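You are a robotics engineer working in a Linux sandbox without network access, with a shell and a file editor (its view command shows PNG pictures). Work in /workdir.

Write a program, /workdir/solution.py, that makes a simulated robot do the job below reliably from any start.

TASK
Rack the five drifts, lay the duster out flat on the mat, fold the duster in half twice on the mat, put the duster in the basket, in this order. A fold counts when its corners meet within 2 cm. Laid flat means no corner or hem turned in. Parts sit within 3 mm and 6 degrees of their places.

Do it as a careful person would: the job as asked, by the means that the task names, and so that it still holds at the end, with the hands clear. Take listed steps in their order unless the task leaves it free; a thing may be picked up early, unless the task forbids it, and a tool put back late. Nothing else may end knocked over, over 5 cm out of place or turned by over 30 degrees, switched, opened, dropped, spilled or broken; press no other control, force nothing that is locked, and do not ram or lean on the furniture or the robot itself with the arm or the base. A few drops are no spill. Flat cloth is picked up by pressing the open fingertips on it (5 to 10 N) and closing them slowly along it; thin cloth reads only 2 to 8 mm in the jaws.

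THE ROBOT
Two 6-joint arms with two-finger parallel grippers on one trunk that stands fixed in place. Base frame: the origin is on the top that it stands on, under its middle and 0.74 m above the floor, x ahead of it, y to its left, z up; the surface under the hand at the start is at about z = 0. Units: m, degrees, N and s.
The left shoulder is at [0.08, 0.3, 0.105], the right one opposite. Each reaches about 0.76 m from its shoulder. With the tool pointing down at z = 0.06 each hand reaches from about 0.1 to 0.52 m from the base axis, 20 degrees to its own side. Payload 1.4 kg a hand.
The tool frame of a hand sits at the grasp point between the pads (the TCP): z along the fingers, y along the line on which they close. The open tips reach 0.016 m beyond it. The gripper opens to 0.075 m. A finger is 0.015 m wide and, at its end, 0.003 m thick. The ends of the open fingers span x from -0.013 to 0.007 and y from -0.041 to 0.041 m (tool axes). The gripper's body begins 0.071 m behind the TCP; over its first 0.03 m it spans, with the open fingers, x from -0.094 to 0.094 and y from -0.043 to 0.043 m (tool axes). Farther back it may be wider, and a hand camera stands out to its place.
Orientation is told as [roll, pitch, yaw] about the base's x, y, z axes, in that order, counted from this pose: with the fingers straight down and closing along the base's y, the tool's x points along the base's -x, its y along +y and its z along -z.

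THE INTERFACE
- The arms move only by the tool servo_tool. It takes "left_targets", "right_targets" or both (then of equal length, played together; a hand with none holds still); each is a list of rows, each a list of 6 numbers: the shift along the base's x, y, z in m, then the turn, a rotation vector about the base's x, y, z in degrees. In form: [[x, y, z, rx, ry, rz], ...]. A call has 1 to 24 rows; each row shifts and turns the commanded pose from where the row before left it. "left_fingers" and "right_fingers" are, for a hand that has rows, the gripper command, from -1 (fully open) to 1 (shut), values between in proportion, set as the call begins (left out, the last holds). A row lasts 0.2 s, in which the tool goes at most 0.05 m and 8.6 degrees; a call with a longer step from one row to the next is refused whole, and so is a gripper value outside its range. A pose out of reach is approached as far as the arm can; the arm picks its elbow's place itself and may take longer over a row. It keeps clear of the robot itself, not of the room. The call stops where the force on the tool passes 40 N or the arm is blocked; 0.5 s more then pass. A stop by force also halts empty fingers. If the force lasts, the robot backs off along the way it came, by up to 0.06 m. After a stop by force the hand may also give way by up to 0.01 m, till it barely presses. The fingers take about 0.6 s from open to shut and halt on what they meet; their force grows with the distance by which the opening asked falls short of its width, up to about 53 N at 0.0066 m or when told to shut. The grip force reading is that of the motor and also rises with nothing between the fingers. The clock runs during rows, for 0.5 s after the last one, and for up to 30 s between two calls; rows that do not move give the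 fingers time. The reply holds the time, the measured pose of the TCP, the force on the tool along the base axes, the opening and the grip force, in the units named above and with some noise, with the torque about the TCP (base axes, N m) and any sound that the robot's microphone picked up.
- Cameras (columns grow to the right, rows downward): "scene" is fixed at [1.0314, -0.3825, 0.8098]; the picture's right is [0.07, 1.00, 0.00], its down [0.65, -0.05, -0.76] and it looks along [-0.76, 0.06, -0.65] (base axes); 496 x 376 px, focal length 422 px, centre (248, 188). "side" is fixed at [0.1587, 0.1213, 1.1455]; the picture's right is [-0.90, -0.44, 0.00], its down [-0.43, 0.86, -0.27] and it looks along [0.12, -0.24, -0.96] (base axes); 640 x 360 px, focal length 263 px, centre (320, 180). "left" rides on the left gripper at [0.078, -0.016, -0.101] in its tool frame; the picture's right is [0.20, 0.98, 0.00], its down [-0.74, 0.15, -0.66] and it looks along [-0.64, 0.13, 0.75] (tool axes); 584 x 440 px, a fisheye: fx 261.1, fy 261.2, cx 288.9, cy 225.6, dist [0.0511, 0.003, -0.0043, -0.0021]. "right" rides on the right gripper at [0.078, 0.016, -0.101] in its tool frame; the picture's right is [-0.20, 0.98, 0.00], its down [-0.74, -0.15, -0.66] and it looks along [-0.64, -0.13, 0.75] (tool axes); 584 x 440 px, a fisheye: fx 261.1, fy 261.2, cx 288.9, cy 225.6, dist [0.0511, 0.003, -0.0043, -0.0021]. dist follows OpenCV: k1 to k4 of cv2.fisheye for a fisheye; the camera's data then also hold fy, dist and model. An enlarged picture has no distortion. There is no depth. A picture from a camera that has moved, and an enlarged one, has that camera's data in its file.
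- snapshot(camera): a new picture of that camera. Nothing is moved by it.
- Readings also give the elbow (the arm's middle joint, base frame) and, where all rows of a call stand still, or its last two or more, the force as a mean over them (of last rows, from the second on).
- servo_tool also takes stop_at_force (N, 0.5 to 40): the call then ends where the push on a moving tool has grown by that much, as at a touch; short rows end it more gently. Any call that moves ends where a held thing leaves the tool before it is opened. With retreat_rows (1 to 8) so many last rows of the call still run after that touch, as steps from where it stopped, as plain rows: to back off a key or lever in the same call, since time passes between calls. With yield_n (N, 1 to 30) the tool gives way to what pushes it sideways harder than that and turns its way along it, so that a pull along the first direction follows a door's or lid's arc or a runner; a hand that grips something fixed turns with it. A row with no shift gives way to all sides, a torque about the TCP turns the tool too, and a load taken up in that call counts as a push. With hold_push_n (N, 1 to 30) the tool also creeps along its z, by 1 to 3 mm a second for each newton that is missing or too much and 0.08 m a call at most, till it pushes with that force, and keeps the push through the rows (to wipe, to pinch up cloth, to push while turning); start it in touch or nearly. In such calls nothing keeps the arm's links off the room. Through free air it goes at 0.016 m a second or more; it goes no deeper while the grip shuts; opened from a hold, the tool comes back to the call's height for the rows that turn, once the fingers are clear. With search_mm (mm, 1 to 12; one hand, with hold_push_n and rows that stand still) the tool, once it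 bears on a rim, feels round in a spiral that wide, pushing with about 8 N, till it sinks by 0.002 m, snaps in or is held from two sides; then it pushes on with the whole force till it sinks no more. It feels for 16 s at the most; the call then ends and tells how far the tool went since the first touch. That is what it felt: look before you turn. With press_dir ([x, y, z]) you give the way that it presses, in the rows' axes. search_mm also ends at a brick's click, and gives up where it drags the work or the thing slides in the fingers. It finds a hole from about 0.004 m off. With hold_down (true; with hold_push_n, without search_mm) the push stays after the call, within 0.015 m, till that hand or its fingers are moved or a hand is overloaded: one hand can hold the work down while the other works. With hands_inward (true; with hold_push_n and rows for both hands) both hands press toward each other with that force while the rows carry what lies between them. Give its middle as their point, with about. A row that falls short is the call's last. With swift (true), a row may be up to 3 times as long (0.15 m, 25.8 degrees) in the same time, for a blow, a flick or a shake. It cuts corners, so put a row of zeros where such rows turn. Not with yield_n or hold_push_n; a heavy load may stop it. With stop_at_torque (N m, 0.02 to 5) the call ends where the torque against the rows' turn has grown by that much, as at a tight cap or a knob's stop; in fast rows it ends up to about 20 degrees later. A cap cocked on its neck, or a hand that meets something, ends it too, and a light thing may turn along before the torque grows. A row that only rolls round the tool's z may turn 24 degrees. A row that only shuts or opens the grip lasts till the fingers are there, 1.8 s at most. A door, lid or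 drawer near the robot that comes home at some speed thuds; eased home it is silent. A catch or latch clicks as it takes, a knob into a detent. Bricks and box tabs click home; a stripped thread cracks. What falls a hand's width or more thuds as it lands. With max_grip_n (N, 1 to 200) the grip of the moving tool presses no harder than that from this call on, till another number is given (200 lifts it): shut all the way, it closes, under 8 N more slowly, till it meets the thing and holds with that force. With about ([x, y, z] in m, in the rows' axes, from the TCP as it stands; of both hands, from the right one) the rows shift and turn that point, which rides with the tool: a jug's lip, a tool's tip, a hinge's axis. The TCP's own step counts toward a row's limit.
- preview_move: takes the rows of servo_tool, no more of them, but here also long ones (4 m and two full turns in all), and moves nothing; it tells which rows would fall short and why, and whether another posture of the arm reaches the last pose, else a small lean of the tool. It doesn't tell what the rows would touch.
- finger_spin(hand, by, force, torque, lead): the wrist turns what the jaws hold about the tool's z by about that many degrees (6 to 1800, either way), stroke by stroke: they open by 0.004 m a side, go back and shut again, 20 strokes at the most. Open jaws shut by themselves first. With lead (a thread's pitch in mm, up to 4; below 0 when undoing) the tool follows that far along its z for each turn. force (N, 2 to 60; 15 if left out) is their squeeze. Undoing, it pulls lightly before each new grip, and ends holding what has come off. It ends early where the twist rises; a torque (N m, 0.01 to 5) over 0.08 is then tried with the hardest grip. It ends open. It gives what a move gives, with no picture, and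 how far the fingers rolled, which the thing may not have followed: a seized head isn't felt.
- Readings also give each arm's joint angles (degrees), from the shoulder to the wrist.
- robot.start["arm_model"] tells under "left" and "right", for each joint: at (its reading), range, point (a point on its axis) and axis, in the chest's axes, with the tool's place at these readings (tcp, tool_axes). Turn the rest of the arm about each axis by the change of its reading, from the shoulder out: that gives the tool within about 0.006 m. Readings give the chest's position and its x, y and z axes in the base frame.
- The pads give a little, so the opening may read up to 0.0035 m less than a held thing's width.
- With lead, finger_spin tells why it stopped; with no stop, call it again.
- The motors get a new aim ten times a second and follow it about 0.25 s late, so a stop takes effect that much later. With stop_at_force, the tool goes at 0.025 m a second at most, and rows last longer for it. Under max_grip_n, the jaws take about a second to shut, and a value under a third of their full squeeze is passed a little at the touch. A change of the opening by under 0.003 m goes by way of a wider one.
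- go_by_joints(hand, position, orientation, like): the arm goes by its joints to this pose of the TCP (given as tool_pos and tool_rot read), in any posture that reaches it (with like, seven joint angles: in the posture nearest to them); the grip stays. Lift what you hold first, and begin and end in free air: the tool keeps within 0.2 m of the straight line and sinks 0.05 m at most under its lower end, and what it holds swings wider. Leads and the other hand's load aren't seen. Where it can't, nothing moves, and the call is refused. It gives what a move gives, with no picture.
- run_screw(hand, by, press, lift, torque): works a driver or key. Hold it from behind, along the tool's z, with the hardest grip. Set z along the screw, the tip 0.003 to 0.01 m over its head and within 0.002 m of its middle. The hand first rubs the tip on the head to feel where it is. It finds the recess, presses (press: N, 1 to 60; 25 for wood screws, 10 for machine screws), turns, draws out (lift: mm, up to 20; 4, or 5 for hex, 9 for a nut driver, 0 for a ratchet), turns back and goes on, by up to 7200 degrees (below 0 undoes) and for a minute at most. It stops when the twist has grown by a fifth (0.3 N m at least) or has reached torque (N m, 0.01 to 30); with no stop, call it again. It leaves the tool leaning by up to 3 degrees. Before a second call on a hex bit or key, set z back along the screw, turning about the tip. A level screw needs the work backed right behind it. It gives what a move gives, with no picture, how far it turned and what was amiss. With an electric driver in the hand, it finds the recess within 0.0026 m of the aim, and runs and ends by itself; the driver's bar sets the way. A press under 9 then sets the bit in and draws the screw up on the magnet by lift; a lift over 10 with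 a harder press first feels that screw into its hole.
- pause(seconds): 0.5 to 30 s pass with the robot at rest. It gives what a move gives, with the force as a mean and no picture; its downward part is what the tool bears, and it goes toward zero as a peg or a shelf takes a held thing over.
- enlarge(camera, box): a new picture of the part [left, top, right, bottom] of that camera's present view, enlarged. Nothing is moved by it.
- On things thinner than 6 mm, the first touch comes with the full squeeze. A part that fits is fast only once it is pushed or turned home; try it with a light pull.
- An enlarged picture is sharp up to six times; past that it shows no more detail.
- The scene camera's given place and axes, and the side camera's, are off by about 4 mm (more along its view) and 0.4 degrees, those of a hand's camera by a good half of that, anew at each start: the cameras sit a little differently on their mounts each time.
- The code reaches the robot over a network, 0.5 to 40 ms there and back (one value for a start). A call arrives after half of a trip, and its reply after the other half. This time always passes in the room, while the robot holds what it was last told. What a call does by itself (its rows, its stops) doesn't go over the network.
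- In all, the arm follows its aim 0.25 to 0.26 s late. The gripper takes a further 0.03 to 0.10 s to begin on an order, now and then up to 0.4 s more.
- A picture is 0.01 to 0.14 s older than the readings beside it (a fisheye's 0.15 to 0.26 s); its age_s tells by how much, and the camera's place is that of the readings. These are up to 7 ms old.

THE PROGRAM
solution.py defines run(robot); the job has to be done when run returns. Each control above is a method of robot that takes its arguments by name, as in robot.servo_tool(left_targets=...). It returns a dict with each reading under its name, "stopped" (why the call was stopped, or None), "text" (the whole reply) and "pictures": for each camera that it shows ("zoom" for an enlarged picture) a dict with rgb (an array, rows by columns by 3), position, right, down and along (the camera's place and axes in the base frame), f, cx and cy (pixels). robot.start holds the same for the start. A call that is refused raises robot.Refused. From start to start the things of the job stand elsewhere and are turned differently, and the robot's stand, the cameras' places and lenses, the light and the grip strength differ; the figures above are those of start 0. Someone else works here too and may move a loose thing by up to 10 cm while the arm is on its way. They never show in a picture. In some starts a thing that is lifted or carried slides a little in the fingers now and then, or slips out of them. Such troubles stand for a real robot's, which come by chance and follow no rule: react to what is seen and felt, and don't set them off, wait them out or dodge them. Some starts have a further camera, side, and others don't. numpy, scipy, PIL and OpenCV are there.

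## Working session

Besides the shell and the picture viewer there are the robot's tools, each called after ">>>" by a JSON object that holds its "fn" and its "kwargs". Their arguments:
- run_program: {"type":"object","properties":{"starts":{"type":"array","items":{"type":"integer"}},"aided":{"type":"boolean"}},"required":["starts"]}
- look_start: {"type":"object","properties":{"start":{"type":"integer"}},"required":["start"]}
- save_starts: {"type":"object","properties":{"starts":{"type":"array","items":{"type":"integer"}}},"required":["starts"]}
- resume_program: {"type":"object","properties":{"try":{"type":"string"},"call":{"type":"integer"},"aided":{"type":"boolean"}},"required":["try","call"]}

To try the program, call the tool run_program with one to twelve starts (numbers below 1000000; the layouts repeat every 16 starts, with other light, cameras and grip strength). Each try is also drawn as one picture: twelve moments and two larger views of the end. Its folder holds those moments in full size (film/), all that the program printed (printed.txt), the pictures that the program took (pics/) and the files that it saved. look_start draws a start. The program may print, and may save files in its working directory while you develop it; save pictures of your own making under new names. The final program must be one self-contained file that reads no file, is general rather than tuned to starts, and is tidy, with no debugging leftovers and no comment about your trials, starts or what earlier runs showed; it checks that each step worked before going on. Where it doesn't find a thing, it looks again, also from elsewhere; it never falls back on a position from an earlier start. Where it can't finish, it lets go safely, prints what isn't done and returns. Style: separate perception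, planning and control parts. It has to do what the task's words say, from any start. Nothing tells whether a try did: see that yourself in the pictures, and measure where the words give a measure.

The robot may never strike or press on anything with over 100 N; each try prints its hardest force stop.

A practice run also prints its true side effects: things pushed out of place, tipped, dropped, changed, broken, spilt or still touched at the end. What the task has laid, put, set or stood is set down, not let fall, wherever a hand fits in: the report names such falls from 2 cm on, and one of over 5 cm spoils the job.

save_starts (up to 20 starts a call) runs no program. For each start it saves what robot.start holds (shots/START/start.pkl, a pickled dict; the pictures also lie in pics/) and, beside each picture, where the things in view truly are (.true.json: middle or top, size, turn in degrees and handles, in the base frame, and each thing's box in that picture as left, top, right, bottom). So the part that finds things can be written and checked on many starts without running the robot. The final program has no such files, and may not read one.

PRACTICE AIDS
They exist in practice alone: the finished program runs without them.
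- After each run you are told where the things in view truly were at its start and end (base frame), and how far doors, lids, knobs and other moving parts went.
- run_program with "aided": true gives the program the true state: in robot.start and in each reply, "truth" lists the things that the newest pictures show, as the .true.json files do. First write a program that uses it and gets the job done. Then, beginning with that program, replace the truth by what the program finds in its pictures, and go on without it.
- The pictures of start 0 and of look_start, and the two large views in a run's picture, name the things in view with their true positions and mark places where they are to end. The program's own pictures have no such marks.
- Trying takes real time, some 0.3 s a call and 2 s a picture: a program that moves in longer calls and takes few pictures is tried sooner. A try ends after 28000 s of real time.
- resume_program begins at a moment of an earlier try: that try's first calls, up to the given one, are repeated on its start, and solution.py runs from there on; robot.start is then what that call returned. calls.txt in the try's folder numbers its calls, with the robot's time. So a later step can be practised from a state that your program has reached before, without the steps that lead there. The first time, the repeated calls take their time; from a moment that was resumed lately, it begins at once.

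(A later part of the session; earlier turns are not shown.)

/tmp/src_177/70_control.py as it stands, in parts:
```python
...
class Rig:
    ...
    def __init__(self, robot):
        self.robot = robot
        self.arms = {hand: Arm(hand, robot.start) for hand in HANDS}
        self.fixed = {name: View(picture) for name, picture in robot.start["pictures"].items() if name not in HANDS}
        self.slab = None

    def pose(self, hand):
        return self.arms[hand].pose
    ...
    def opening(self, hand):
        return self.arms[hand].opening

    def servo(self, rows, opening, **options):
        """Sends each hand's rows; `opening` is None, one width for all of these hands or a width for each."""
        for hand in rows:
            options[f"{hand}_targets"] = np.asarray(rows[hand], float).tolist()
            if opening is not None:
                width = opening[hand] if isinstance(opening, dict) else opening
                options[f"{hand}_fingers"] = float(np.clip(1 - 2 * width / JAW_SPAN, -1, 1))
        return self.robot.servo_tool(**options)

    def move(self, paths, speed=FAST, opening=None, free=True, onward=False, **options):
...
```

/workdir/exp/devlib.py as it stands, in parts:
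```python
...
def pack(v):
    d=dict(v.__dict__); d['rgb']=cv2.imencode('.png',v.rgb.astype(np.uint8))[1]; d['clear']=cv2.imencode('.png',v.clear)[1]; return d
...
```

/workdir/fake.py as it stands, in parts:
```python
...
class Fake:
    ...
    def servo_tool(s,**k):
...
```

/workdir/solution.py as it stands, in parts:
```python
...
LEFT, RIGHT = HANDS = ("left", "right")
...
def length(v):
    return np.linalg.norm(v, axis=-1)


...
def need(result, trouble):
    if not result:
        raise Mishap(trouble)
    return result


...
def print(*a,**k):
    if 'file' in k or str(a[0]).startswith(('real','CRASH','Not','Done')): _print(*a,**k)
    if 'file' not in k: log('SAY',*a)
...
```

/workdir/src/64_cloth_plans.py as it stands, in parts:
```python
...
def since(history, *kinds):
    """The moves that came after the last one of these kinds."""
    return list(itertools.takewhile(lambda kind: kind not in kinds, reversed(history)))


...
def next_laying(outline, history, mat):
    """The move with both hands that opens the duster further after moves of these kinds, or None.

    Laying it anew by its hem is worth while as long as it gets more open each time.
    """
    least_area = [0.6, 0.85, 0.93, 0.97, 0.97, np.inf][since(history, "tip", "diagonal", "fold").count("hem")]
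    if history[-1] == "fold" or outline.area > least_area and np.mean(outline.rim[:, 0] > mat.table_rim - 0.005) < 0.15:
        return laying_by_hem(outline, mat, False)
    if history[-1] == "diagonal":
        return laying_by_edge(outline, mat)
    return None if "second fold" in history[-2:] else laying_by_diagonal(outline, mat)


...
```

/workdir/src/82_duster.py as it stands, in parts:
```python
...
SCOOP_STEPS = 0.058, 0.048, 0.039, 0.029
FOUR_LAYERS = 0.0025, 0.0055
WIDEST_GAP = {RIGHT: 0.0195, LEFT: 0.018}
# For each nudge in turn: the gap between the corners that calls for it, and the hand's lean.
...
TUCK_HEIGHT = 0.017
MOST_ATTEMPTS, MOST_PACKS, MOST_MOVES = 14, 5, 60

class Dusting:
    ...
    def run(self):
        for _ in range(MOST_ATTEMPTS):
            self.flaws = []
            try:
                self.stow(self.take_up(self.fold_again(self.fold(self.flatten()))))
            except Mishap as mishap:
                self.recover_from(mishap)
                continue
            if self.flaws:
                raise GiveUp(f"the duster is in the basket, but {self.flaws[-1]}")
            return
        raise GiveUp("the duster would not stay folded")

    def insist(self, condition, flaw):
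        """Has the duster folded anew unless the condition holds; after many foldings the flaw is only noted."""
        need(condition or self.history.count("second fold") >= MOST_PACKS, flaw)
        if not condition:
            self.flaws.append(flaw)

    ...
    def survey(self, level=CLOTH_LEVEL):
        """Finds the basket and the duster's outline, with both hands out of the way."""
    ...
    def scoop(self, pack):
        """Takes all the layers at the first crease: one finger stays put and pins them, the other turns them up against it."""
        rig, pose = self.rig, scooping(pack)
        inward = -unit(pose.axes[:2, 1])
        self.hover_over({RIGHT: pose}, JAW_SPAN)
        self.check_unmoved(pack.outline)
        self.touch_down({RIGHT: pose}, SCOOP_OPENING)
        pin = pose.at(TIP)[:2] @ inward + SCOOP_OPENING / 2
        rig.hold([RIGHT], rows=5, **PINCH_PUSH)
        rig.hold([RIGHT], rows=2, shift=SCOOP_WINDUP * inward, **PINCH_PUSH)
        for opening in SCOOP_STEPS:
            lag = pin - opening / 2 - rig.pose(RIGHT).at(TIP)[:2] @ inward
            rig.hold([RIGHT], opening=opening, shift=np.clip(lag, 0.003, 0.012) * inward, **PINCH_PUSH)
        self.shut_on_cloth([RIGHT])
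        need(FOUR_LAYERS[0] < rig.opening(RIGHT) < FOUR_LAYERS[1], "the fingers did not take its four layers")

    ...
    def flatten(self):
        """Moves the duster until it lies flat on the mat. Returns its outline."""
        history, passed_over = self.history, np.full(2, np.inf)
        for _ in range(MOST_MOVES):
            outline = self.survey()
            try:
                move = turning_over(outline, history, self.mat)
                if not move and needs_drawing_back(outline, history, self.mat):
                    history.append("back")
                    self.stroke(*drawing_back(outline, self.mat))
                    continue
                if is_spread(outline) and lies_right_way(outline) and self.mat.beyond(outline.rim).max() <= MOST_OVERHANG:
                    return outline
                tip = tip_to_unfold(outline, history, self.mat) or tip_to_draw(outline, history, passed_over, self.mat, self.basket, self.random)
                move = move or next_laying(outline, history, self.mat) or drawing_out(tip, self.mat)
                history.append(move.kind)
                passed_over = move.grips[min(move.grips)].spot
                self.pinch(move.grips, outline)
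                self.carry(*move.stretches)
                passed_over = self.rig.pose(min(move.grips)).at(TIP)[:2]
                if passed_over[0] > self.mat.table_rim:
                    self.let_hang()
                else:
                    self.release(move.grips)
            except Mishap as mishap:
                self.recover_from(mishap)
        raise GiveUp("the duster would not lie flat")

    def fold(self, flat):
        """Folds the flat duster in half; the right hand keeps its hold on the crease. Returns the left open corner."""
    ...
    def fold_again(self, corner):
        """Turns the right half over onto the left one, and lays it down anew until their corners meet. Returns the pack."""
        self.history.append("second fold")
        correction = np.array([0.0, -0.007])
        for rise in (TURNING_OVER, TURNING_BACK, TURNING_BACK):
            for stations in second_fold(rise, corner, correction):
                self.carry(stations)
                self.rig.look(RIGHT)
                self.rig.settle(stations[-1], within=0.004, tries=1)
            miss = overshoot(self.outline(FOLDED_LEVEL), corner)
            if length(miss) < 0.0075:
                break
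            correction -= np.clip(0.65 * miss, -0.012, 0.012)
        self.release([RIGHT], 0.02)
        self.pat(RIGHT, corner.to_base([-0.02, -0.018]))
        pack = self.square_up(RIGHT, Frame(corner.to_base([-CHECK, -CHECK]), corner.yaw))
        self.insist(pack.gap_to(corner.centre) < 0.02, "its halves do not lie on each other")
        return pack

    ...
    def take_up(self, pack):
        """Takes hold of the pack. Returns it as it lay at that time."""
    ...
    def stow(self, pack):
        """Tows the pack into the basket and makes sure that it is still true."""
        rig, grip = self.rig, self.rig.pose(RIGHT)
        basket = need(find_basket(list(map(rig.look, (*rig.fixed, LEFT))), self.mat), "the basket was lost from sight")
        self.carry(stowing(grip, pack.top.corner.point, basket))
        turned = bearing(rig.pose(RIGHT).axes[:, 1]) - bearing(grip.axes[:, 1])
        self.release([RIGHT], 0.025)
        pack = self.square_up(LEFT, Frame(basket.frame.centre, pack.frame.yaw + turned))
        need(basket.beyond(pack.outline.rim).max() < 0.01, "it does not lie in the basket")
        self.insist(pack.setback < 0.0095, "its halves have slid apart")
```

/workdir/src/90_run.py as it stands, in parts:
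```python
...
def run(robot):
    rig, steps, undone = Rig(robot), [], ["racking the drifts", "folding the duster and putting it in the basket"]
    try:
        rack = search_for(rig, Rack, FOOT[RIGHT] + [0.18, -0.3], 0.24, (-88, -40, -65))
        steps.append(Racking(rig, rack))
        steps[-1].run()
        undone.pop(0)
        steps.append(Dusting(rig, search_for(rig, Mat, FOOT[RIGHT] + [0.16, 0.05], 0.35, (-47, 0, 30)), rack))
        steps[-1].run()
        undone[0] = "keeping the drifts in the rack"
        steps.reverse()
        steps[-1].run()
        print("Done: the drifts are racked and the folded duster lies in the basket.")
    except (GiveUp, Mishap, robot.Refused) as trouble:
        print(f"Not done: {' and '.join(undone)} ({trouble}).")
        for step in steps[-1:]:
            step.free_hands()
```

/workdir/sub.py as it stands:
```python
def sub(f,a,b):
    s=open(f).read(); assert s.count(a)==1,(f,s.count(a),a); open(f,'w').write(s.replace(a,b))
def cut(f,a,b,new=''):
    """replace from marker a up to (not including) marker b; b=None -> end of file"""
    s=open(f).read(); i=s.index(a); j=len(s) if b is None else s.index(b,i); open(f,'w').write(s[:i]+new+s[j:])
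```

View /workdir/my/m.png

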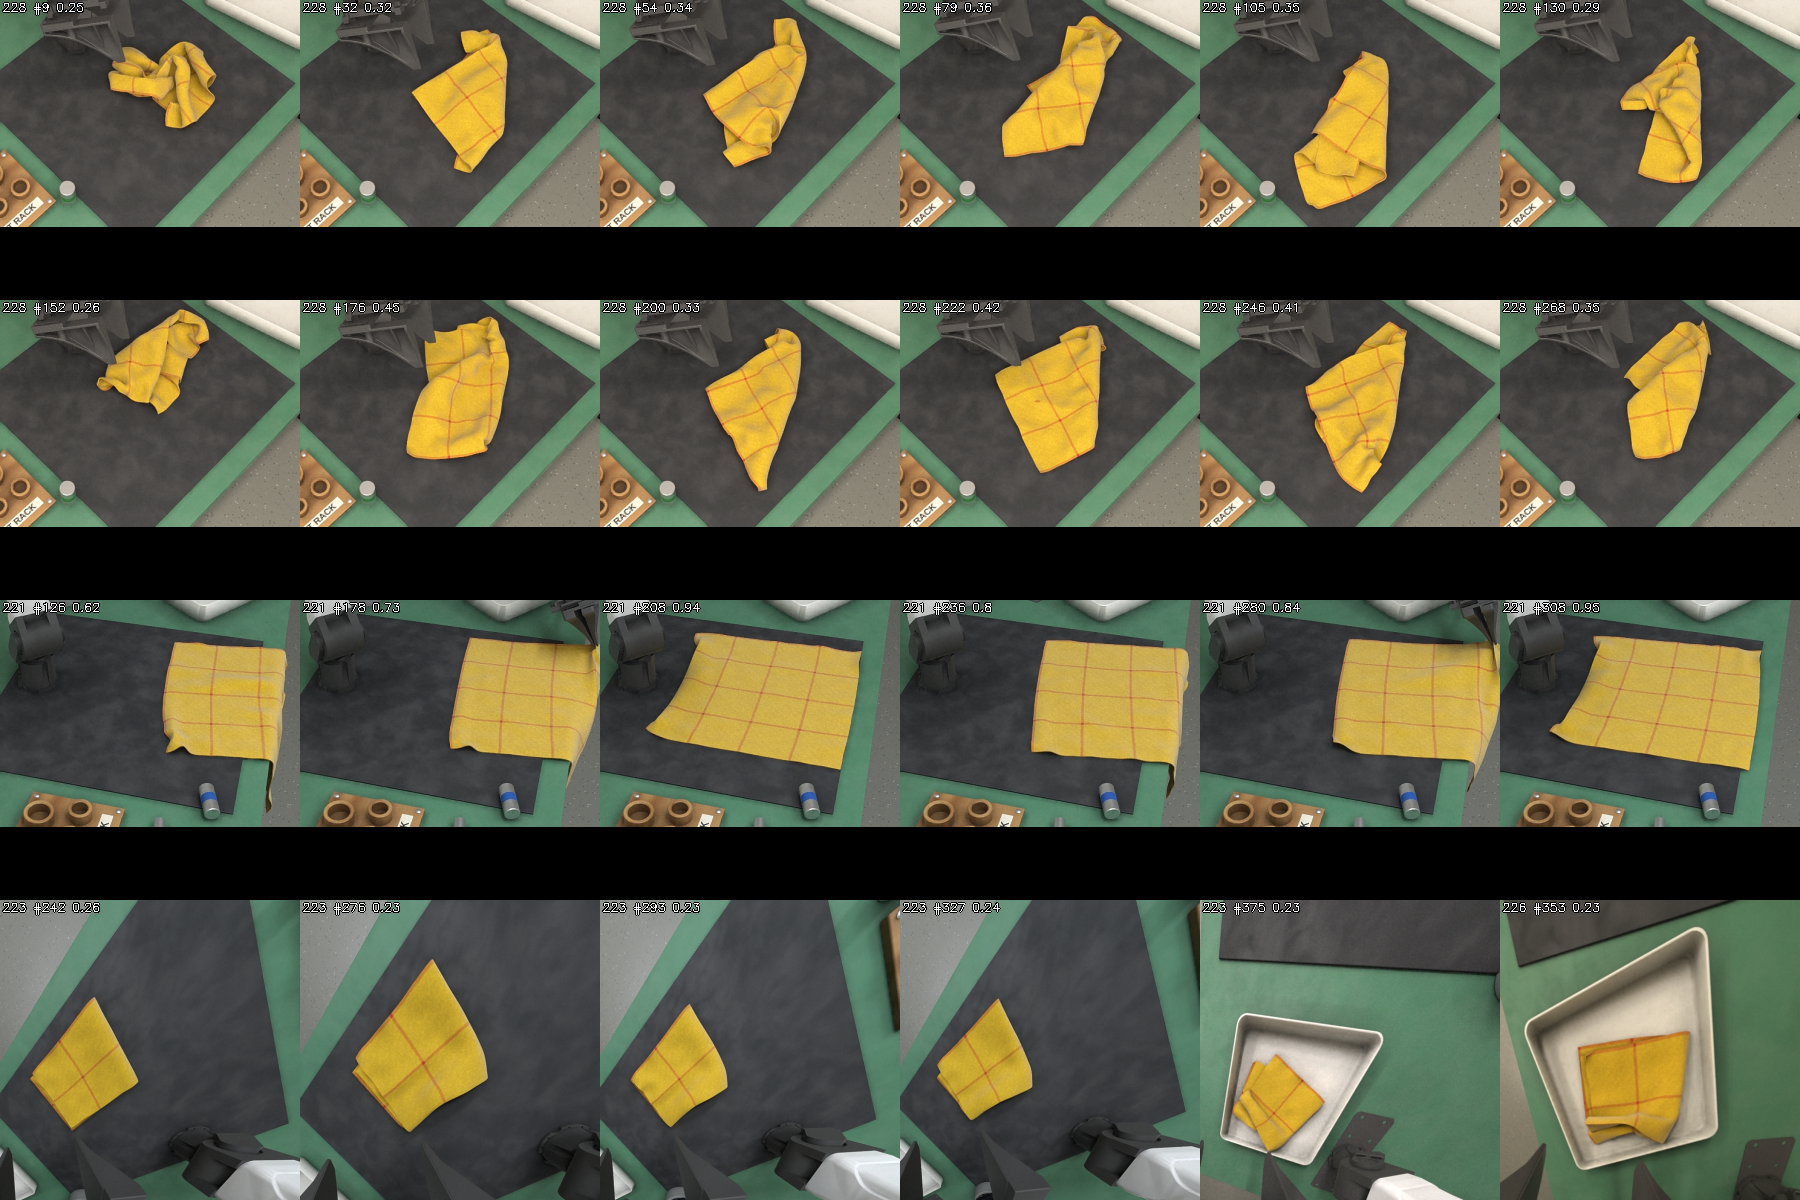

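```bash
cd /workdir; cp -r src /tmp/src_178; python3 - <<'E'
from sub import *
P='src/64_cloth_plans.py'; D='src/82_duster.py'; V='src/45_duster.py'; C='src/70_control.py'; R='src/90_run.py'
sub(P,'least_area = [0.6, 0.85, 0.93, 0.97, 0.97, np.inf][since(history, "tip", "diagonal", "fold").count("hem")]','least_area = [0.6, 0.85, 0.93, 0.97, np.inf][min(since(history, "tip", "diagonal", "fold").count("hem"), 4)]')
sub(C,'        self.slab = None\n\n    def pose','        self.slab, self.clock = None, 0.0\n\n    def pose')
sub(C,'        return self.robot.servo_tool(**options)\n','        reply = self.robot.servo_tool(**options)\n        self.clock = reply["time_s"]\n        return reply\n')
sub(D,'FOUR_LAYERS = 0.0025, 0.0055','FOUR_LAYERS, FOUR_LAYERS_DOUBLED = (0.0025, 0.0054), (0.0061, 0.009)')
sub(D,'need(FOUR_LAYERS[0] < rig.opening(RIGHT) < FOUR_LAYERS[1], "the fingers did not take its four layers")','need(any(low < rig.opening(RIGHT) < high for low, high in (FOUR_LAYERS, FOUR_LAYERS_DOUBLED)),\n             "the fingers did not take its four layers")')
cut(D,'WIDEST_GAP = {','CARRY =','''WIDEST_GAP = {RIGHT: 0.0195, LEFT: 0.0165}
# For each nudge in turn: the gap between the corners that calls for it, and the hand's lean.
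NUDGES = {RIGHT: ((0.014, 2.2), (0.017, 1.2), (WIDEST_GAP[RIGHT], 0.3)),
          LEFT: ((0.015, 2.2), (WIDEST_GAP[LEFT], 1.4), (WIDEST_GAP[LEFT], 0.7), (WIDEST_GAP[LEFT], 1.4))}
''')
sub(D,'MOST_ATTEMPTS, MOST_PACKS, MOST_MOVES = 14, 5, 60','MOST_ATTEMPTS, MOST_MOVES = 40, 80\n# For this many seconds a flawed pack is folded anew; the last attempt may take that much longer to lie flat.\nPATIENCE, GRACE = 1500, 280')
sub(D,'after many foldings the flaw is only noted','once patience is spent, the flaw is only noted')
sub(D,'self.history.count("second fold") >= MOST_PACKS','self.rig.clock > PATIENCE')
sub(D,'''                self.stow(self.take_up(self.fold_again(self.fold(self.flatten()))))
            except Mishap as mishap:''','''                self.stow(self.take_up(self.fold_again(self.fold(self.flatten()))))
            except (Mishap, ValueError) as mishap:''')
sub(D,'''            outline = self.survey()
            try:''','''            outline = self.survey()
            if self.rig.clock > PATIENCE + GRACE:
                break
            try:''')
sub(D,'np.array([0.0, -0.007])','np.array([-0.003, -0.008])')
sub(D,'if length(miss) < 0.0075:','if length(miss) < 0.008:')
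sub(D,'self.insist(pack.setback < 0.0095,','self.insist(-0.02 < pack.setback < 0.0095,')
sub(R,'except (GiveUp, Mishap, robot.Refused)','except (GiveUp, Mishap, ValueError, robot.Refused)')
E
./mk; python3 lint.py u; diff <(cat /tmp/src_178/*.py) solution.py | grep '^>' | cut -c1-170; grep -n "time_s" exp/devlib.py | head -3; python3 -c "
import solution; print(solution.run)"; head -30 solution.py; grep -n "open(\|pickle\|SPY\|truth" solution.py
```

```text
unused []
>     least_area = [0.6, 0.85, 0.93, 0.97, np.inf][min(since(history, "tip", "diagonal", "fold").count("hem"), 4)]
>         self.slab, self.clock = None, 0.0
>         reply = self.robot.servo_tool(**options)
>         self.clock = reply["time_s"]
>         return reply
> FOUR_LAYERS, FOUR_LAYERS_DOUBLED = (0.0025, 0.0054), (0.0061, 0.009)
> WIDEST_GAP = {RIGHT: 0.0195, LEFT: 0.0165}
> NUDGES = {RIGHT: ((0.014, 2.2), (0.017, 1.2), (WIDEST_GAP[RIGHT], 0.3)),
>           LEFT: ((0.015, 2.2), (WIDEST_GAP[LEFT], 1.4), (WIDEST_GAP[LEFT], 0.7), (WIDEST_GAP[LEFT], 1.4))}
> MOST_ATTEMPTS, MOST_MOVES = 40, 80
> # For this many seconds a flawed pack is folded anew; the last attempt may take that much longer to lie flat.
> PATIENCE, GRACE = 1500, 280
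>             except (Mishap, ValueError) as mishap:
>         """Has the duster folded anew unless the condition holds; once patience is spent, the flaw is only noted."""
>         need(condition or self.rig.clock > PATIENCE, flaw)
>         need(any(low < rig.opening(RIGHT) < high for low, high in (FOUR_LAYERS, FOUR_LAYERS_DOUBLED)),
>              "the fingers did not take its four layers")
>             if self.rig.clock > PATIENCE + GRACE:
>                 break
>         correction = np.array([-0.003, -0.008])
>             if length(miss) < 0.008:
>         self.insist(-0.02 < pack.setback < 0.0095, "its halves have slid apart")
>     except (GiveUp, Mishap, ValueError, robot.Refused) as trouble:
20:        s.t=r.get('time_s',s.t); s.last.update({k:v for k,v in r.items() if k!='pictures'})
27:                if not l.startswith(('left_','right_','time_s','chest','taken','left joints','right joints','stops so','stopped in')) and 'times;' not in l: log('  txt:',l[:200],*([r.get('left_joint angles'),r.get('right_joint angles')] if 'reach' in l else []))
<function run at 0x7f4e411d5440>
"""Racks five bearing drifts, lays a duster flat, folds it twice and puts it in a basket.

The parts of this file, in order: geometry, perception, planning, control and the job itself.
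Lengths are in metres and angles in degrees; places are in the robot's base frame.
"""
import copy
import itertools
import re
from dataclasses import dataclass
from typing import NamedTuple

import cv2
import numpy as np
from scipy import ndimage
from scipy.interpolate import BPoly
from scipy.optimize import least_squares
from scipy.spatial.transform import Rotation

# ======================================================================================
# Geometry
# ======================================================================================

LEFT, RIGHT = HANDS = ("left", "right")
OTHER = {LEFT: RIGHT, RIGHT: LEFT}
UP = np.array([0.0, 0.0, 1.0])
FINGERS_DOWN = np.diag([-1.0, 1.0, -1.0])

FOOT = {LEFT: np.array([0.06, 0.3]), RIGHT: np.array([0.06, -0.3])}
MIRROR = {LEFT: -1.0, RIGHT: 1.0}
SHOULDER_OUT, SHOULDER_UP = 0.02, 0.105
```

```bash
cd /workdir; sed -i 's/^PATIENCE, GRACE = 1500, 280/PATIENCE, GRACE = 1500, 250/' src/82_duster.py; ./mk; cp solution.py /tmp/solution_179.py
```

```text
(no output)
```

>>> {"fn": "run_program", "kwargs": {"starts": [229,230,231,232,233,234,235,236,237,238]}}

```text
start 229: the program ran to its end; ended at 1495 s after 1047 calls; force stops 0; side effects: none; picture: runs/179_start229/film.png
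truly, at the start (base frame, m): red bearing drift middle [0.303, -0.796, 0.025], turned 114.0 degrees; purple bearing drift middle [0.31, -0.596, 0.025], turned 24.0 degrees; blue bearing drift middle [0.359, -0.728, 0.025], turned 174.0 degrees; green bearing drift middle [0.236, -0.771, 0.025], turned -70.0 degrees; orange bearing drift middle [0.414, -0.582, 0.025], turned -89.0 degrees; duster middle [0.223, -0.235, 0.024], its own corners [[0.18, -0.305, 0.004], [0.126, -0.223, 0.006], [0.292, -0.244, 0.032], [0.317, -0.277, 0.02]], 20% lying open; mat top [0.22, -0.3, 0.003], turned 90.0 degrees; cloth basket top [0.271, 0.073, 0.004], turned 88.0 degrees; basket middle [0.271, 0.073, 0.02], turned 88.0 degrees
truly, at the end (base frame, m): red bearing drift middle [0.227, -0.683, 0.033], turned 109.0 degrees; purple bearing drift middle [0.227, -0.635, 0.033], turned 9.0 degrees; blue bearing drift middle [0.227, -0.587, 0.033], turned 164.0 degrees; green bearing drift middle [0.175, -0.663, 0.033], turned -69.0 degrees; orange bearing drift middle [0.175, -0.607, 0.033], turned -118.0 degrees; duster middle [0.273, 0.084, 0.01], its own corners [[0.353, 0.017, 0.01], [0.339, 0.022, 0.04], [0.359, 0.017, 0.01], [0.35, 0.016, 0.011]], 25% lying open; mat top [0.22, -0.3, 0.003], turned 90.0 degrees; cloth basket top [0.271, 0.073, 0.004], turned 88.0 degrees; basket middle [0.271, 0.073, 0.02], turned 88.0 degrees; clipboard middle [-0.105, -0.72, 0.009], turned 176.0 degrees
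The duster: its corners do not meet.
The duster: its corners do not meet.
Done: the drifts are racked and the folded duster lies in the basket.

start 230: the program ran to its end; ended at 1784 s after 1182 calls; force stops 3, the hardest at 42 N; side effects: none; picture: runs/179_start230/film.png
truly, at the start (base frame, m): red bearing drift middle [0.347, -0.655, 0.025], turned -113.0 degrees; purple bearing drift middle [0.392, -0.455, 0.025], turned -76.0 degrees; blue bearing drift middle [0.327, -0.498, 0.025], turned 173.0 degrees; green bearing drift middle [0.408, -0.546, 0.025], turned 87.0 degrees; orange bearing drift middle [0.295, -0.696, 0.025], turned -63.0 degrees; duster middle [0.183, -0.155, 0.027], its own corners [[0.144, -0.205, 0.004], [0.087, -0.149, 0.005], [0.217, -0.168, 0.067], [0.267, -0.205, 0.004]], 19% lying open; mat top [0.22, -0.2, 0.003], turned 90.0 degrees; cloth basket top [0.261, 0.221, 0.004], turned 83.0 degrees; basket middle [0.261, 0.221, 0.02], turned 83.0 degrees; clipboard middle [-0.105, -0.62, 0.009], turned 176.0 degrees
truly, at the end (base frame, m): red bearing drift middle [0.227, -0.583, 0.033], turned -119.0 degrees; purple bearing drift middle [0.227, -0.535, 0.033], turned -111.0 degrees; blue bearing drift middle [0.227, -0.487, 0.033], turned 178.0 degrees; green bearing drift middle [0.175, -0.563, 0.033], turned 52.0 degrees; orange bearing drift middle [0.175, -0.507, 0.033], turned -90.0 degrees; duster middle [0.31, -0.215, 0.012], its own corners [[0.385, -0.41, 0.004], [0.287, -0.24, 0.011], [0.254, -0.011, 0.018], [0.274, -0.277, 0.016]], 35% lying open; mat top [0.22, -0.2, 0.003], turned 90.0 degrees; cloth basket top [0.262, 0.216, 0.004], turned 82.0 degrees; basket middle [0.262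, 0.216, 0.02], turned 82.0 degrees
The blue drift: it did not get to the rack.
The orange drift: it would not go into its tube.
The blue drift: it did not get to the rack.
The duster: too little of it lies on the table.
The duster: its corners do not meet.
The duster: the move was cut short.
The duster: too little of it lies on the table.
Not done: folding the duster and putting it in the basket (the duster would not lie flat).

start 231: the program ran to its end; ended at 1765 s after 1191 calls; force stops 0; side effects: none; picture: runs/179_start231/film.png
truly, at the start (base frame, m): red bearing drift middle [0.347, -0.56, 0.025], turned 130.0 degrees; purple bearing drift middle [0.372, -0.752, 0.025], turned -35.0 degrees; blue bearing drift middle [0.418, -0.669, 0.025], turned 62.0 degrees; green bearing drift middle [0.333, -0.615, 0.025], turned 160.0 degrees; orange bearing drift middle [0.417, -0.615, 0.025], turned -80.0 degrees; duster middle [0.264, -0.302, 0.027], its own corners [[0.213, -0.345, 0.004], [0.167, -0.27, 0.004], [0.298, -0.322, 0.059], [0.32, -0.386, 0.004]], 19% lying open; mat top [0.22, -0.3, 0.003], turned 90.0 degrees; cloth basket top [0.292, 0.094, 0.004], turned 69.0 degrees; basket middle [0.292, 0.094, 0.02], turned 69.0 degrees; clipboard middle [-0.105, -0.72, 0.009], turned 176.0 degrees
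truly, at the end (base frame, m): red bearing drift middle [0.227, -0.683, 0.033], turned 154.0 degrees; purple bearing drift middle [0.227, -0.635, 0.033], turned -42.0 degrees; blue bearing drift middle [0.227, -0.587, 0.033], turned 52.0 degrees; green bearing drift middle [0.175, -0.663, 0.033], turned 141.0 degrees; orange bearing drift middle [0.175, -0.607, 0.033], turned -103.0 degrees; duster middle [0.289, -0.309, 0.005], its own corners [[0.432, -0.476, 0.007], [0.454, -0.164, 0.011], [0.141, -0.148, 0.004], [0.127, -0.435, 0.004]], 95% lying open; mat top [0.22, -0.3, 0.003], turned 90.0 degrees; cloth basket top [0.292, 0.094, 0.004], turned 69.0 degrees; basket middle [0.292, 0.094, 0.02], turned 69.0 degrees
The duster: its halves do not lie on each other.
The duster: the first fold is not true.
The duster: its corners do not meet.
Not done: folding the duster and putting it in the basket (the duster would not lie flat).

start 232: the program ran to its end; ended at 1773 s after 1142 calls; force stops 1, the hardest at 40 N; side effects: none; picture: runs/179_start232/film.png
truly, at the start (base frame, m): red bearing drift middle [0.335, -0.569, 0.025], turned -78.0 degrees; purple bearing drift middle [0.354, -0.695, 0.025], turned -18.0 degrees; blue bearing drift middle [0.277, -0.449, 0.028], turned -157.0 degrees; green bearing drift middle [0.41, -0.701, 0.025], turned 49.0 degrees; orange bearing drift middle [0.33, -0.614, 0.025], turned -172.0 degrees; duster middle [0.234, -0.252, 0.028], its own corners [[0.201, -0.309, 0.004], [0.139, -0.246, 0.004], [0.286, -0.221, 0.004], [0.314, -0.307, 0.004]], 20% lying open; mat top [0.22, -0.3, 0.003], turned 90.0 degrees; cloth basket top [0.259, 0.119, 0.004], turned 99.0 degrees; basket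 middle [0.259, 0.119, 0.02], turned 99.0 degrees; clipboard middle [-0.105, -0.72, 0.009], turned 176.0 degrees
truly, at the end (base frame, m): red bearing drift middle [0.227, -0.683, 0.033], turned -176.0 degrees; purple bearing drift middle [0.227, -0.635, 0.033], turned -33.0 degrees; blue bearing drift middle [0.227, -0.587, 0.033], turned 174.0 degrees; green bearing drift middle [0.175, -0.663, 0.033], turned 25.0 degrees; orange bearing drift middle [0.175, -0.607, 0.033], turned 168.0 degrees; duster middle [0.398, -0.262, -0.013], its own corners [[0.245, -0.117, 0.01], [0.497, -0.113, -0.07], [0.477, -0.396, -0.107], [0.274, -0.427, 0.02]], 73% lying open; mat top [0.22, -0.3, 0.003], turned 90.0 degrees; cloth basket top [0.259, 0.119, 0.004], turned 99.0 degrees; basket middle [0.259, 0.119, 0.02], turned 99.0 degrees
The duster: its corners do not meet.
The duster: the fingers missed it.
The duster: its corners do not meet.
Not done: folding the duster and putting it in the basket (the duster would not lie flat).

start 233: the program ran to its end; ended at 1782 s after 1211 calls; force stops 0; side effects: none; picture: runs/179_start233/film.png
truly, at the start (base frame, m): red bearing drift middle [0.321, -0.608, 0.025], turned 85.0 degrees; purple bearing drift middle [0.447, -0.515, 0.025], turned -67.0 degrees; blue bearing drift middle [0.366, -0.578, 0.025], turned 33.0 degrees; green bearing drift middle [0.379, -0.647, 0.025], turned 105.0 degrees; orange bearing drift middle [0.342, -0.735, 0.025], turned 169.0 degrees; duster middle [0.233, -0.328, 0.027], its own corners [[0.194, -0.378, 0.004], [0.131, -0.325, 0.004], [0.254, -0.334, 0.063], [0.293, -0.399, 0.008]], 20% lying open; mat top [0.22, -0.3, 0.003], turned 90.0 degrees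; cloth basket top [0.21, 0.082, 0.004], turned 98.0 degrees; clipboard middle [-0.105, -0.72, 0.009], turned 176.0 degrees; basket middle [0.21, 0.082, 0.02], turned 98.0 degrees
truly, at the end (base frame, m): red bearing drift middle [0.227, -0.683, 0.033], turned -75.0 degrees; purple bearing drift middle [0.227, -0.635, 0.033], turned -101.0 degrees; blue bearing drift middle [0.227, -0.587, 0.033], turned 12.0 degrees; green bearing drift middle [0.175, -0.663, 0.033], turned 81.0 degrees; orange bearing drift middle [0.175, -0.607, 0.033], turned 159.0 degrees; duster middle [0.243, -0.257, 0.017], its own corners [[0.256, -0.432, 0.004], [0.303, -0.361, 0.006], [0.223, -0.231, 0.032], [0.245, -0.231, 0.004]], 30% lying open; mat top [0.22, -0.3, 0.003], turned 90.0 degrees; cloth basket top [0.21, 0.082, 0.004], turned 98.0 degrees; basket middle [0.21, 0.082, 0.02], turned 98.0 degrees
The red drift: it did not get to the rack.
The duster: its corners do not meet.
The duster: its corners do not meet.
Not done: folding the duster and putting it in the basket (the duster would not lie flat).

start 234: the program ran to its end; ended at 831 s after 582 calls; force stops 0; side effects: none; picture: runs/179_start234/film.png
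truly, at the start (base frame, m): red bearing drift middle [0.448, -0.59, 0.025], turned -13.0 degrees; purple bearing drift middle [0.331, -0.599, 0.025], turned 35.0 degrees; blue bearing drift middle [0.282, -0.725, 0.025], turned -172.0 degrees; green bearing drift middle [0.322, -0.54, 0.025], turned 99.0 degrees; orange bearing drift middle [0.421, -0.654, 0.025], turned 47.0 degrees; duster middle [0.21, -0.313, 0.023], its own corners [[0.149, -0.327, 0.005], [0.118, -0.255, 0.009], [0.226, -0.354, 0.048], [0.298, -0.379, 0.004]], 23% lying open; mat top [0.22, -0.3, 0.003], turned 90.0 degrees; cloth basket top [0.304, 0.116, 0.004], turned 77.0 degrees; basket middle [0.304, 0.116, 0.02], turned 77.0 degrees; clipboard middle [-0.105, -0.72, 0.009], turned 176.0 degrees
truly, at the end (base frame, m): red bearing drift middle [0.227, -0.683, 0.033], turned -37.0 degrees; purple bearing drift middle [0.227, -0.635, 0.033], turned 20.0 degrees; blue bearing drift middle [0.227, -0.587, 0.033], turned -173.0 degrees; green bearing drift middle [0.175, -0.663, 0.033], turned 74.0 degrees; orange bearing drift middle [0.175, -0.607, 0.033], turned 18.0 degrees; duster middle [0.309, 0.128, 0.01], its own corners [[0.372, 0.042, 0.005], [0.379, 0.052, 0.011], [0.379, 0.05, 0.013], [0.368, 0.046, 0.01]], 25% lying open; mat top [0.22, -0.3, 0.003], turned 90.0 degrees; cloth basket top [0.304, 0.116, 0.004], turned 77.0 degrees; basket middle [0.304, 0.116, 0.02], turned 77.0 degrees; clipboard middle [-0.105, -0.72, 0.009], turned 176.0 degrees
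The duster: the move was cut short.
The duster: the first fold is not true.
Done: the drifts are racked and the folded duster lies in the basket.

start 235: the program ran to its end; ended at 1765 s after 1183 calls; force stops 0; side effects: none; picture: runs/179_start235/film.png
truly, at the start (base frame, m): red bearing drift middle [0.42, -0.56, 0.025], turned -47.0 degrees; purple bearing drift middle [0.298, -0.74, 0.025], turned -6.0 degrees; blue bearing drift middle [0.316, -0.566, 0.025], turned -155.0 degrees; green bearing drift middle [0.371, -0.598, 0.025], turned 57.0 degrees; orange bearing drift middle [0.255, -0.798, 0.025], turned 53.0 degrees; duster middle [0.265, -0.317, 0.025], its own corners [[0.241, -0.38, 0.004], [0.163, -0.333, 0.006], [0.313, -0.314, 0.06], [0.337, -0.383, 0.004]], 21% lying open; mat top [0.22, -0.3, 0.003], turned 90.0 degrees; cloth basket top [0.289, 0.095, 0.004], turned 95.0 degrees; clipboard middle [-0.105, -0.72, 0.009], turned 176.0 degrees; basket middle [0.289, 0.095, 0.02], turned 95.0 degrees
truly, at the end (base frame, m): red bearing drift middle [0.227, -0.683, 0.033], turned -74.0 degrees; purple bearing drift middle [0.227, -0.635, 0.033], turned -11.0 degrees; blue bearing drift middle [0.227, -0.587, 0.033], turned 89.0 degrees; green bearing drift middle [0.175, -0.663, 0.033], turned 22.0 degrees; orange bearing drift middle [0.175, -0.607, 0.033], turned 77.0 degrees; duster middle [0.406, -0.264, -0.017], its own corners [[0.257, -0.22, 0.011], [0.482, -0.163, -0.083], [0.479, -0.373, -0.13], [0.301, -0.435, 0.005]], 58% lying open; mat top [0.22, -0.3, 0.003], turned 90.0 degrees; cloth basket top [0.289, 0.095, 0.004], turned 95.0 degrees; basket middle [0.289, 0.095, 0.02], turned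 95.0 degrees
The blue drift: it would not go into its tube.
The duster: its corners do not meet.
The duster: its corners do not meet.
The duster: its corners do not meet.
Not done: folding the duster and putting it in the basket (the duster would not lie flat).

start 236: the program ran to its end; ended at 882 s after 669 calls; force stops 0; side effects: none; picture: runs/179_start236/film.png
truly, at the start (base frame, m): red bearing drift middle [0.376, -0.644, 0.025], turned -73.0 degrees; purple bearing drift middle [0.321, -0.573, 0.025], turned -1.0 degrees; blue bearing drift middle [0.424, -0.529, 0.025], turned 56.0 degrees; green bearing drift middle [0.321, -0.679, 0.025], turned -110.0 degrees; orange bearing drift middle [0.365, -0.491, 0.025], turned -39.0 degrees; duster middle [0.256, -0.183, 0.028], its own corners [[0.224, -0.23, 0.004], [0.162, -0.176, 0.007], [0.288, -0.205, 0.061], [0.322, -0.246, 0.004]], 18% lying open; mat top [0.22, -0.2, 0.003], turned 90.0 degrees; cloth basket top [0.308, 0.207, 0.004], turned 91.0 degrees; basket middle [0.308, 0.207, 0.02], turned 91.0 degrees; clipboard middle [-0.105, -0.62, 0.009], turned 176.0 degrees
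truly, at the end (base frame, m): 
The orange drift: it did not get to the rack.
The orange drift: it is not where it was.
The orange drift: it is not where it was.
The orange drift: it is not where it was.
The orange drift: it did not get to the rack.
Done: the drifts are racked and the folded duster lies in the basket.

start 237: the program ran to its end; ended at 1104 s after 810 calls; force stops 0; side effects: none; picture: runs/179_start237/film.png
truly, at the start (base frame, m): red bearing drift middle [0.354, -0.624, 0.025], turned 160.0 degrees; purple bearing drift middle [0.26, -0.84, 0.025], turned 168.0 degrees; blue bearing drift middle [0.406, -0.551, 0.025], turned -128.0 degrees; green bearing drift middle [0.391, -0.76, 0.025], turned 11.0 degrees; orange bearing drift middle [0.344, -0.836, 0.025], turned -136.0 degrees; duster middle [0.3, -0.301, 0.023], its own corners [[0.257, -0.351, 0.004], [0.2, -0.288, 0.007], [0.382, -0.311, 0.004], [0.365, -0.356, 0.006]], 21% lying open; mat top [0.22, -0.3, 0.003], turned 90.0 degrees; cloth basket top [0.285, 0.118, 0.004], turned 52.0 degrees; basket middle [0.285, 0.118, 0.02], turned 52.0 degrees
truly, at the end (base frame, m): red bearing drift middle [0.227, -0.683, 0.033], turned 141.0 degrees; purple bearing drift middle [0.227, -0.635, 0.033], turned -165.0 degrees; blue bearing drift middle [0.227, -0.587, 0.033], turned -148.0 degrees; green bearing drift middle [0.175, -0.663, 0.033], turned -14.0 degrees; orange bearing drift middle [0.175, -0.607, 0.033], turned -146.0 degrees; duster middle [0.3, 0.114, 0.01], its own corners [[0.335, 0.014, 0.005], [0.337, 0.019, 0.016], [0.341, 0.026, 0.008], [0.333, 0.031, 0.021]], 25% lying open; mat top [0.22, -0.3, 0.003], turned 90.0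 degrees; cloth basket top [0.285, 0.119, 0.004], turned 53.0 degrees; basket middle [0.285, 0.119, 0.02], turned 53.0 degrees; clipboard middle [-0.105, -0.72, 0.009], turned 176.0 degrees
The duster: the fingers did not take its four layers.
The duster: its corners do not meet.
Done: the drifts are racked and the folded duster lies in the basket.

start 238: the program ran to its end; ended at 824 s after 614 calls; force stops 0; side effects: none; picture: runs/179_start238/film.png
truly, at the start (base frame, m): red bearing drift middle [0.308, -0.616, 0.025], turned 38.0 degrees; purple bearing drift middle [0.416, -0.674, 0.025], turned -29.0 degrees; blue bearing drift middle [0.393, -0.52, 0.025], turned -152.0 degrees; green bearing drift middle [0.255, -0.71, 0.025], turned 17.0 degrees; orange bearing drift middle [0.345, -0.49, 0.025], turned 84.0 degrees; duster middle [0.292, -0.185, 0.027], its own corners [[0.247, -0.233, 0.004], [0.2, -0.158, 0.004], [0.343, -0.204, 0.055], [0.34, -0.279, 0.004]], 19% lying open; mat top [0.22, -0.2, 0.003], turned 90.0 degrees; cloth basket top [0.302, 0.218, 0.004], turned 92.0 degrees; basket middle [0.302, 0.218, 0.02], turned 92.0 degrees; clipboard middle [-0.105, -0.62, 0.009], turned 176.0 degrees
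truly, at the end (base frame, m): red bearing drift middle [0.227, -0.583, 0.033], turned 28.0 degrees; purple bearing drift middle [0.227, -0.535, 0.033], turned -34.0 degrees; blue bearing drift middle [0.227, -0.487, 0.033], turned 179.0 degrees; green bearing drift middle [0.175, -0.563, 0.033], turned 17.0 degrees; orange bearing drift middle [0.175, -0.507, 0.033], turned -5.0 degrees; duster middle [0.314, 0.236, 0.011], its own corners [[0.375, 0.154, 0.011], [0.365, 0.168, 0.025], [0.385, 0.158, 0.019], [0.383, 0.159, 0.017]], 24% lying open; mat top [0.22, -0.2, 0.003], turned 90.0 degrees; cloth basket top [0.302, 0.218, 0.004], turned 92.0 degrees; basket middle [0.302, 0.218, 0.02], turned 92.0 degrees; clipboard middle [-0.105, -0.62, 0.009], turned 176.0 degrees
The orange drift: it did not get to the rack.
The orange drift: the fingers missed it.
Done: the drifts are racked and the folded duster lies in the basket.
```

```bash
cd /workdir; for d in runs/179_*; do echo "== $d"; cat $d/printed.txt; done
```

```text
== runs/179_start229
The duster: its corners do not meet.
The duster: its corners do not meet.
Done: the drifts are racked and the folded duster lies in the basket.
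== runs/179_start230
The blue drift: it did not get to the rack.
The orange drift: it would not go into its tube.
The blue drift: it did not get to the rack.
The duster: too little of it lies on the table.
The duster: its corners do not meet.
The duster: the move was cut short.
The duster: too little of it lies on the table.
Not done: folding the duster and putting it in the basket (the duster would not lie flat).
== runs/179_start231
The duster: its halves do not lie on each other.
The duster: the first fold is not true.
The duster: its corners do not meet.
Not done: folding the duster and putting it in the basket (the duster would not lie flat).
== runs/179_start232
The duster: its corners do not meet.
The duster: the fingers missed it.
The duster: its corners do not meet.
Not done: folding the duster and putting it in the basket (the duster would not lie flat).
== runs/179_start233
The red drift: it did not get to the rack.
The duster: its corners do not meet.
The duster: its corners do not meet.
Not done: folding the duster and putting it in the basket (the duster would not lie flat).
== runs/179_start234
The duster: the move was cut short.
The duster: the first fold is not true.
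Done: the drifts are racked and the folded duster lies in the basket.
== runs/179_start235
The blue drift: it would not go into its tube.
The duster: its corners do not meet.
The duster: its corners do not meet.
The duster: its corners do not meet.
Not done: folding the duster and putting it in the basket (the duster would not lie flat).
== runs/179_start236
The orange drift: it did not get to the rack.
The orange drift: it is not where it was.
The orange drift: it is not where it was.
The orange drift: it is not where it was.
The orange drift: it did not get to the rack.
Done: the drifts are racked and the folded duster lies in the basket.
== runs/179_start237
The duster: the fingers did not take its four layers.
The duster: its corners do not meet.
Done: the drifts are racked and the folded duster lies in the basket.
== runs/179_start238
The orange drift: it did not get to the rack.
The orange drift: the fingers missed it.
Done: the drifts are racked and the folded duster lies in the basket.
```

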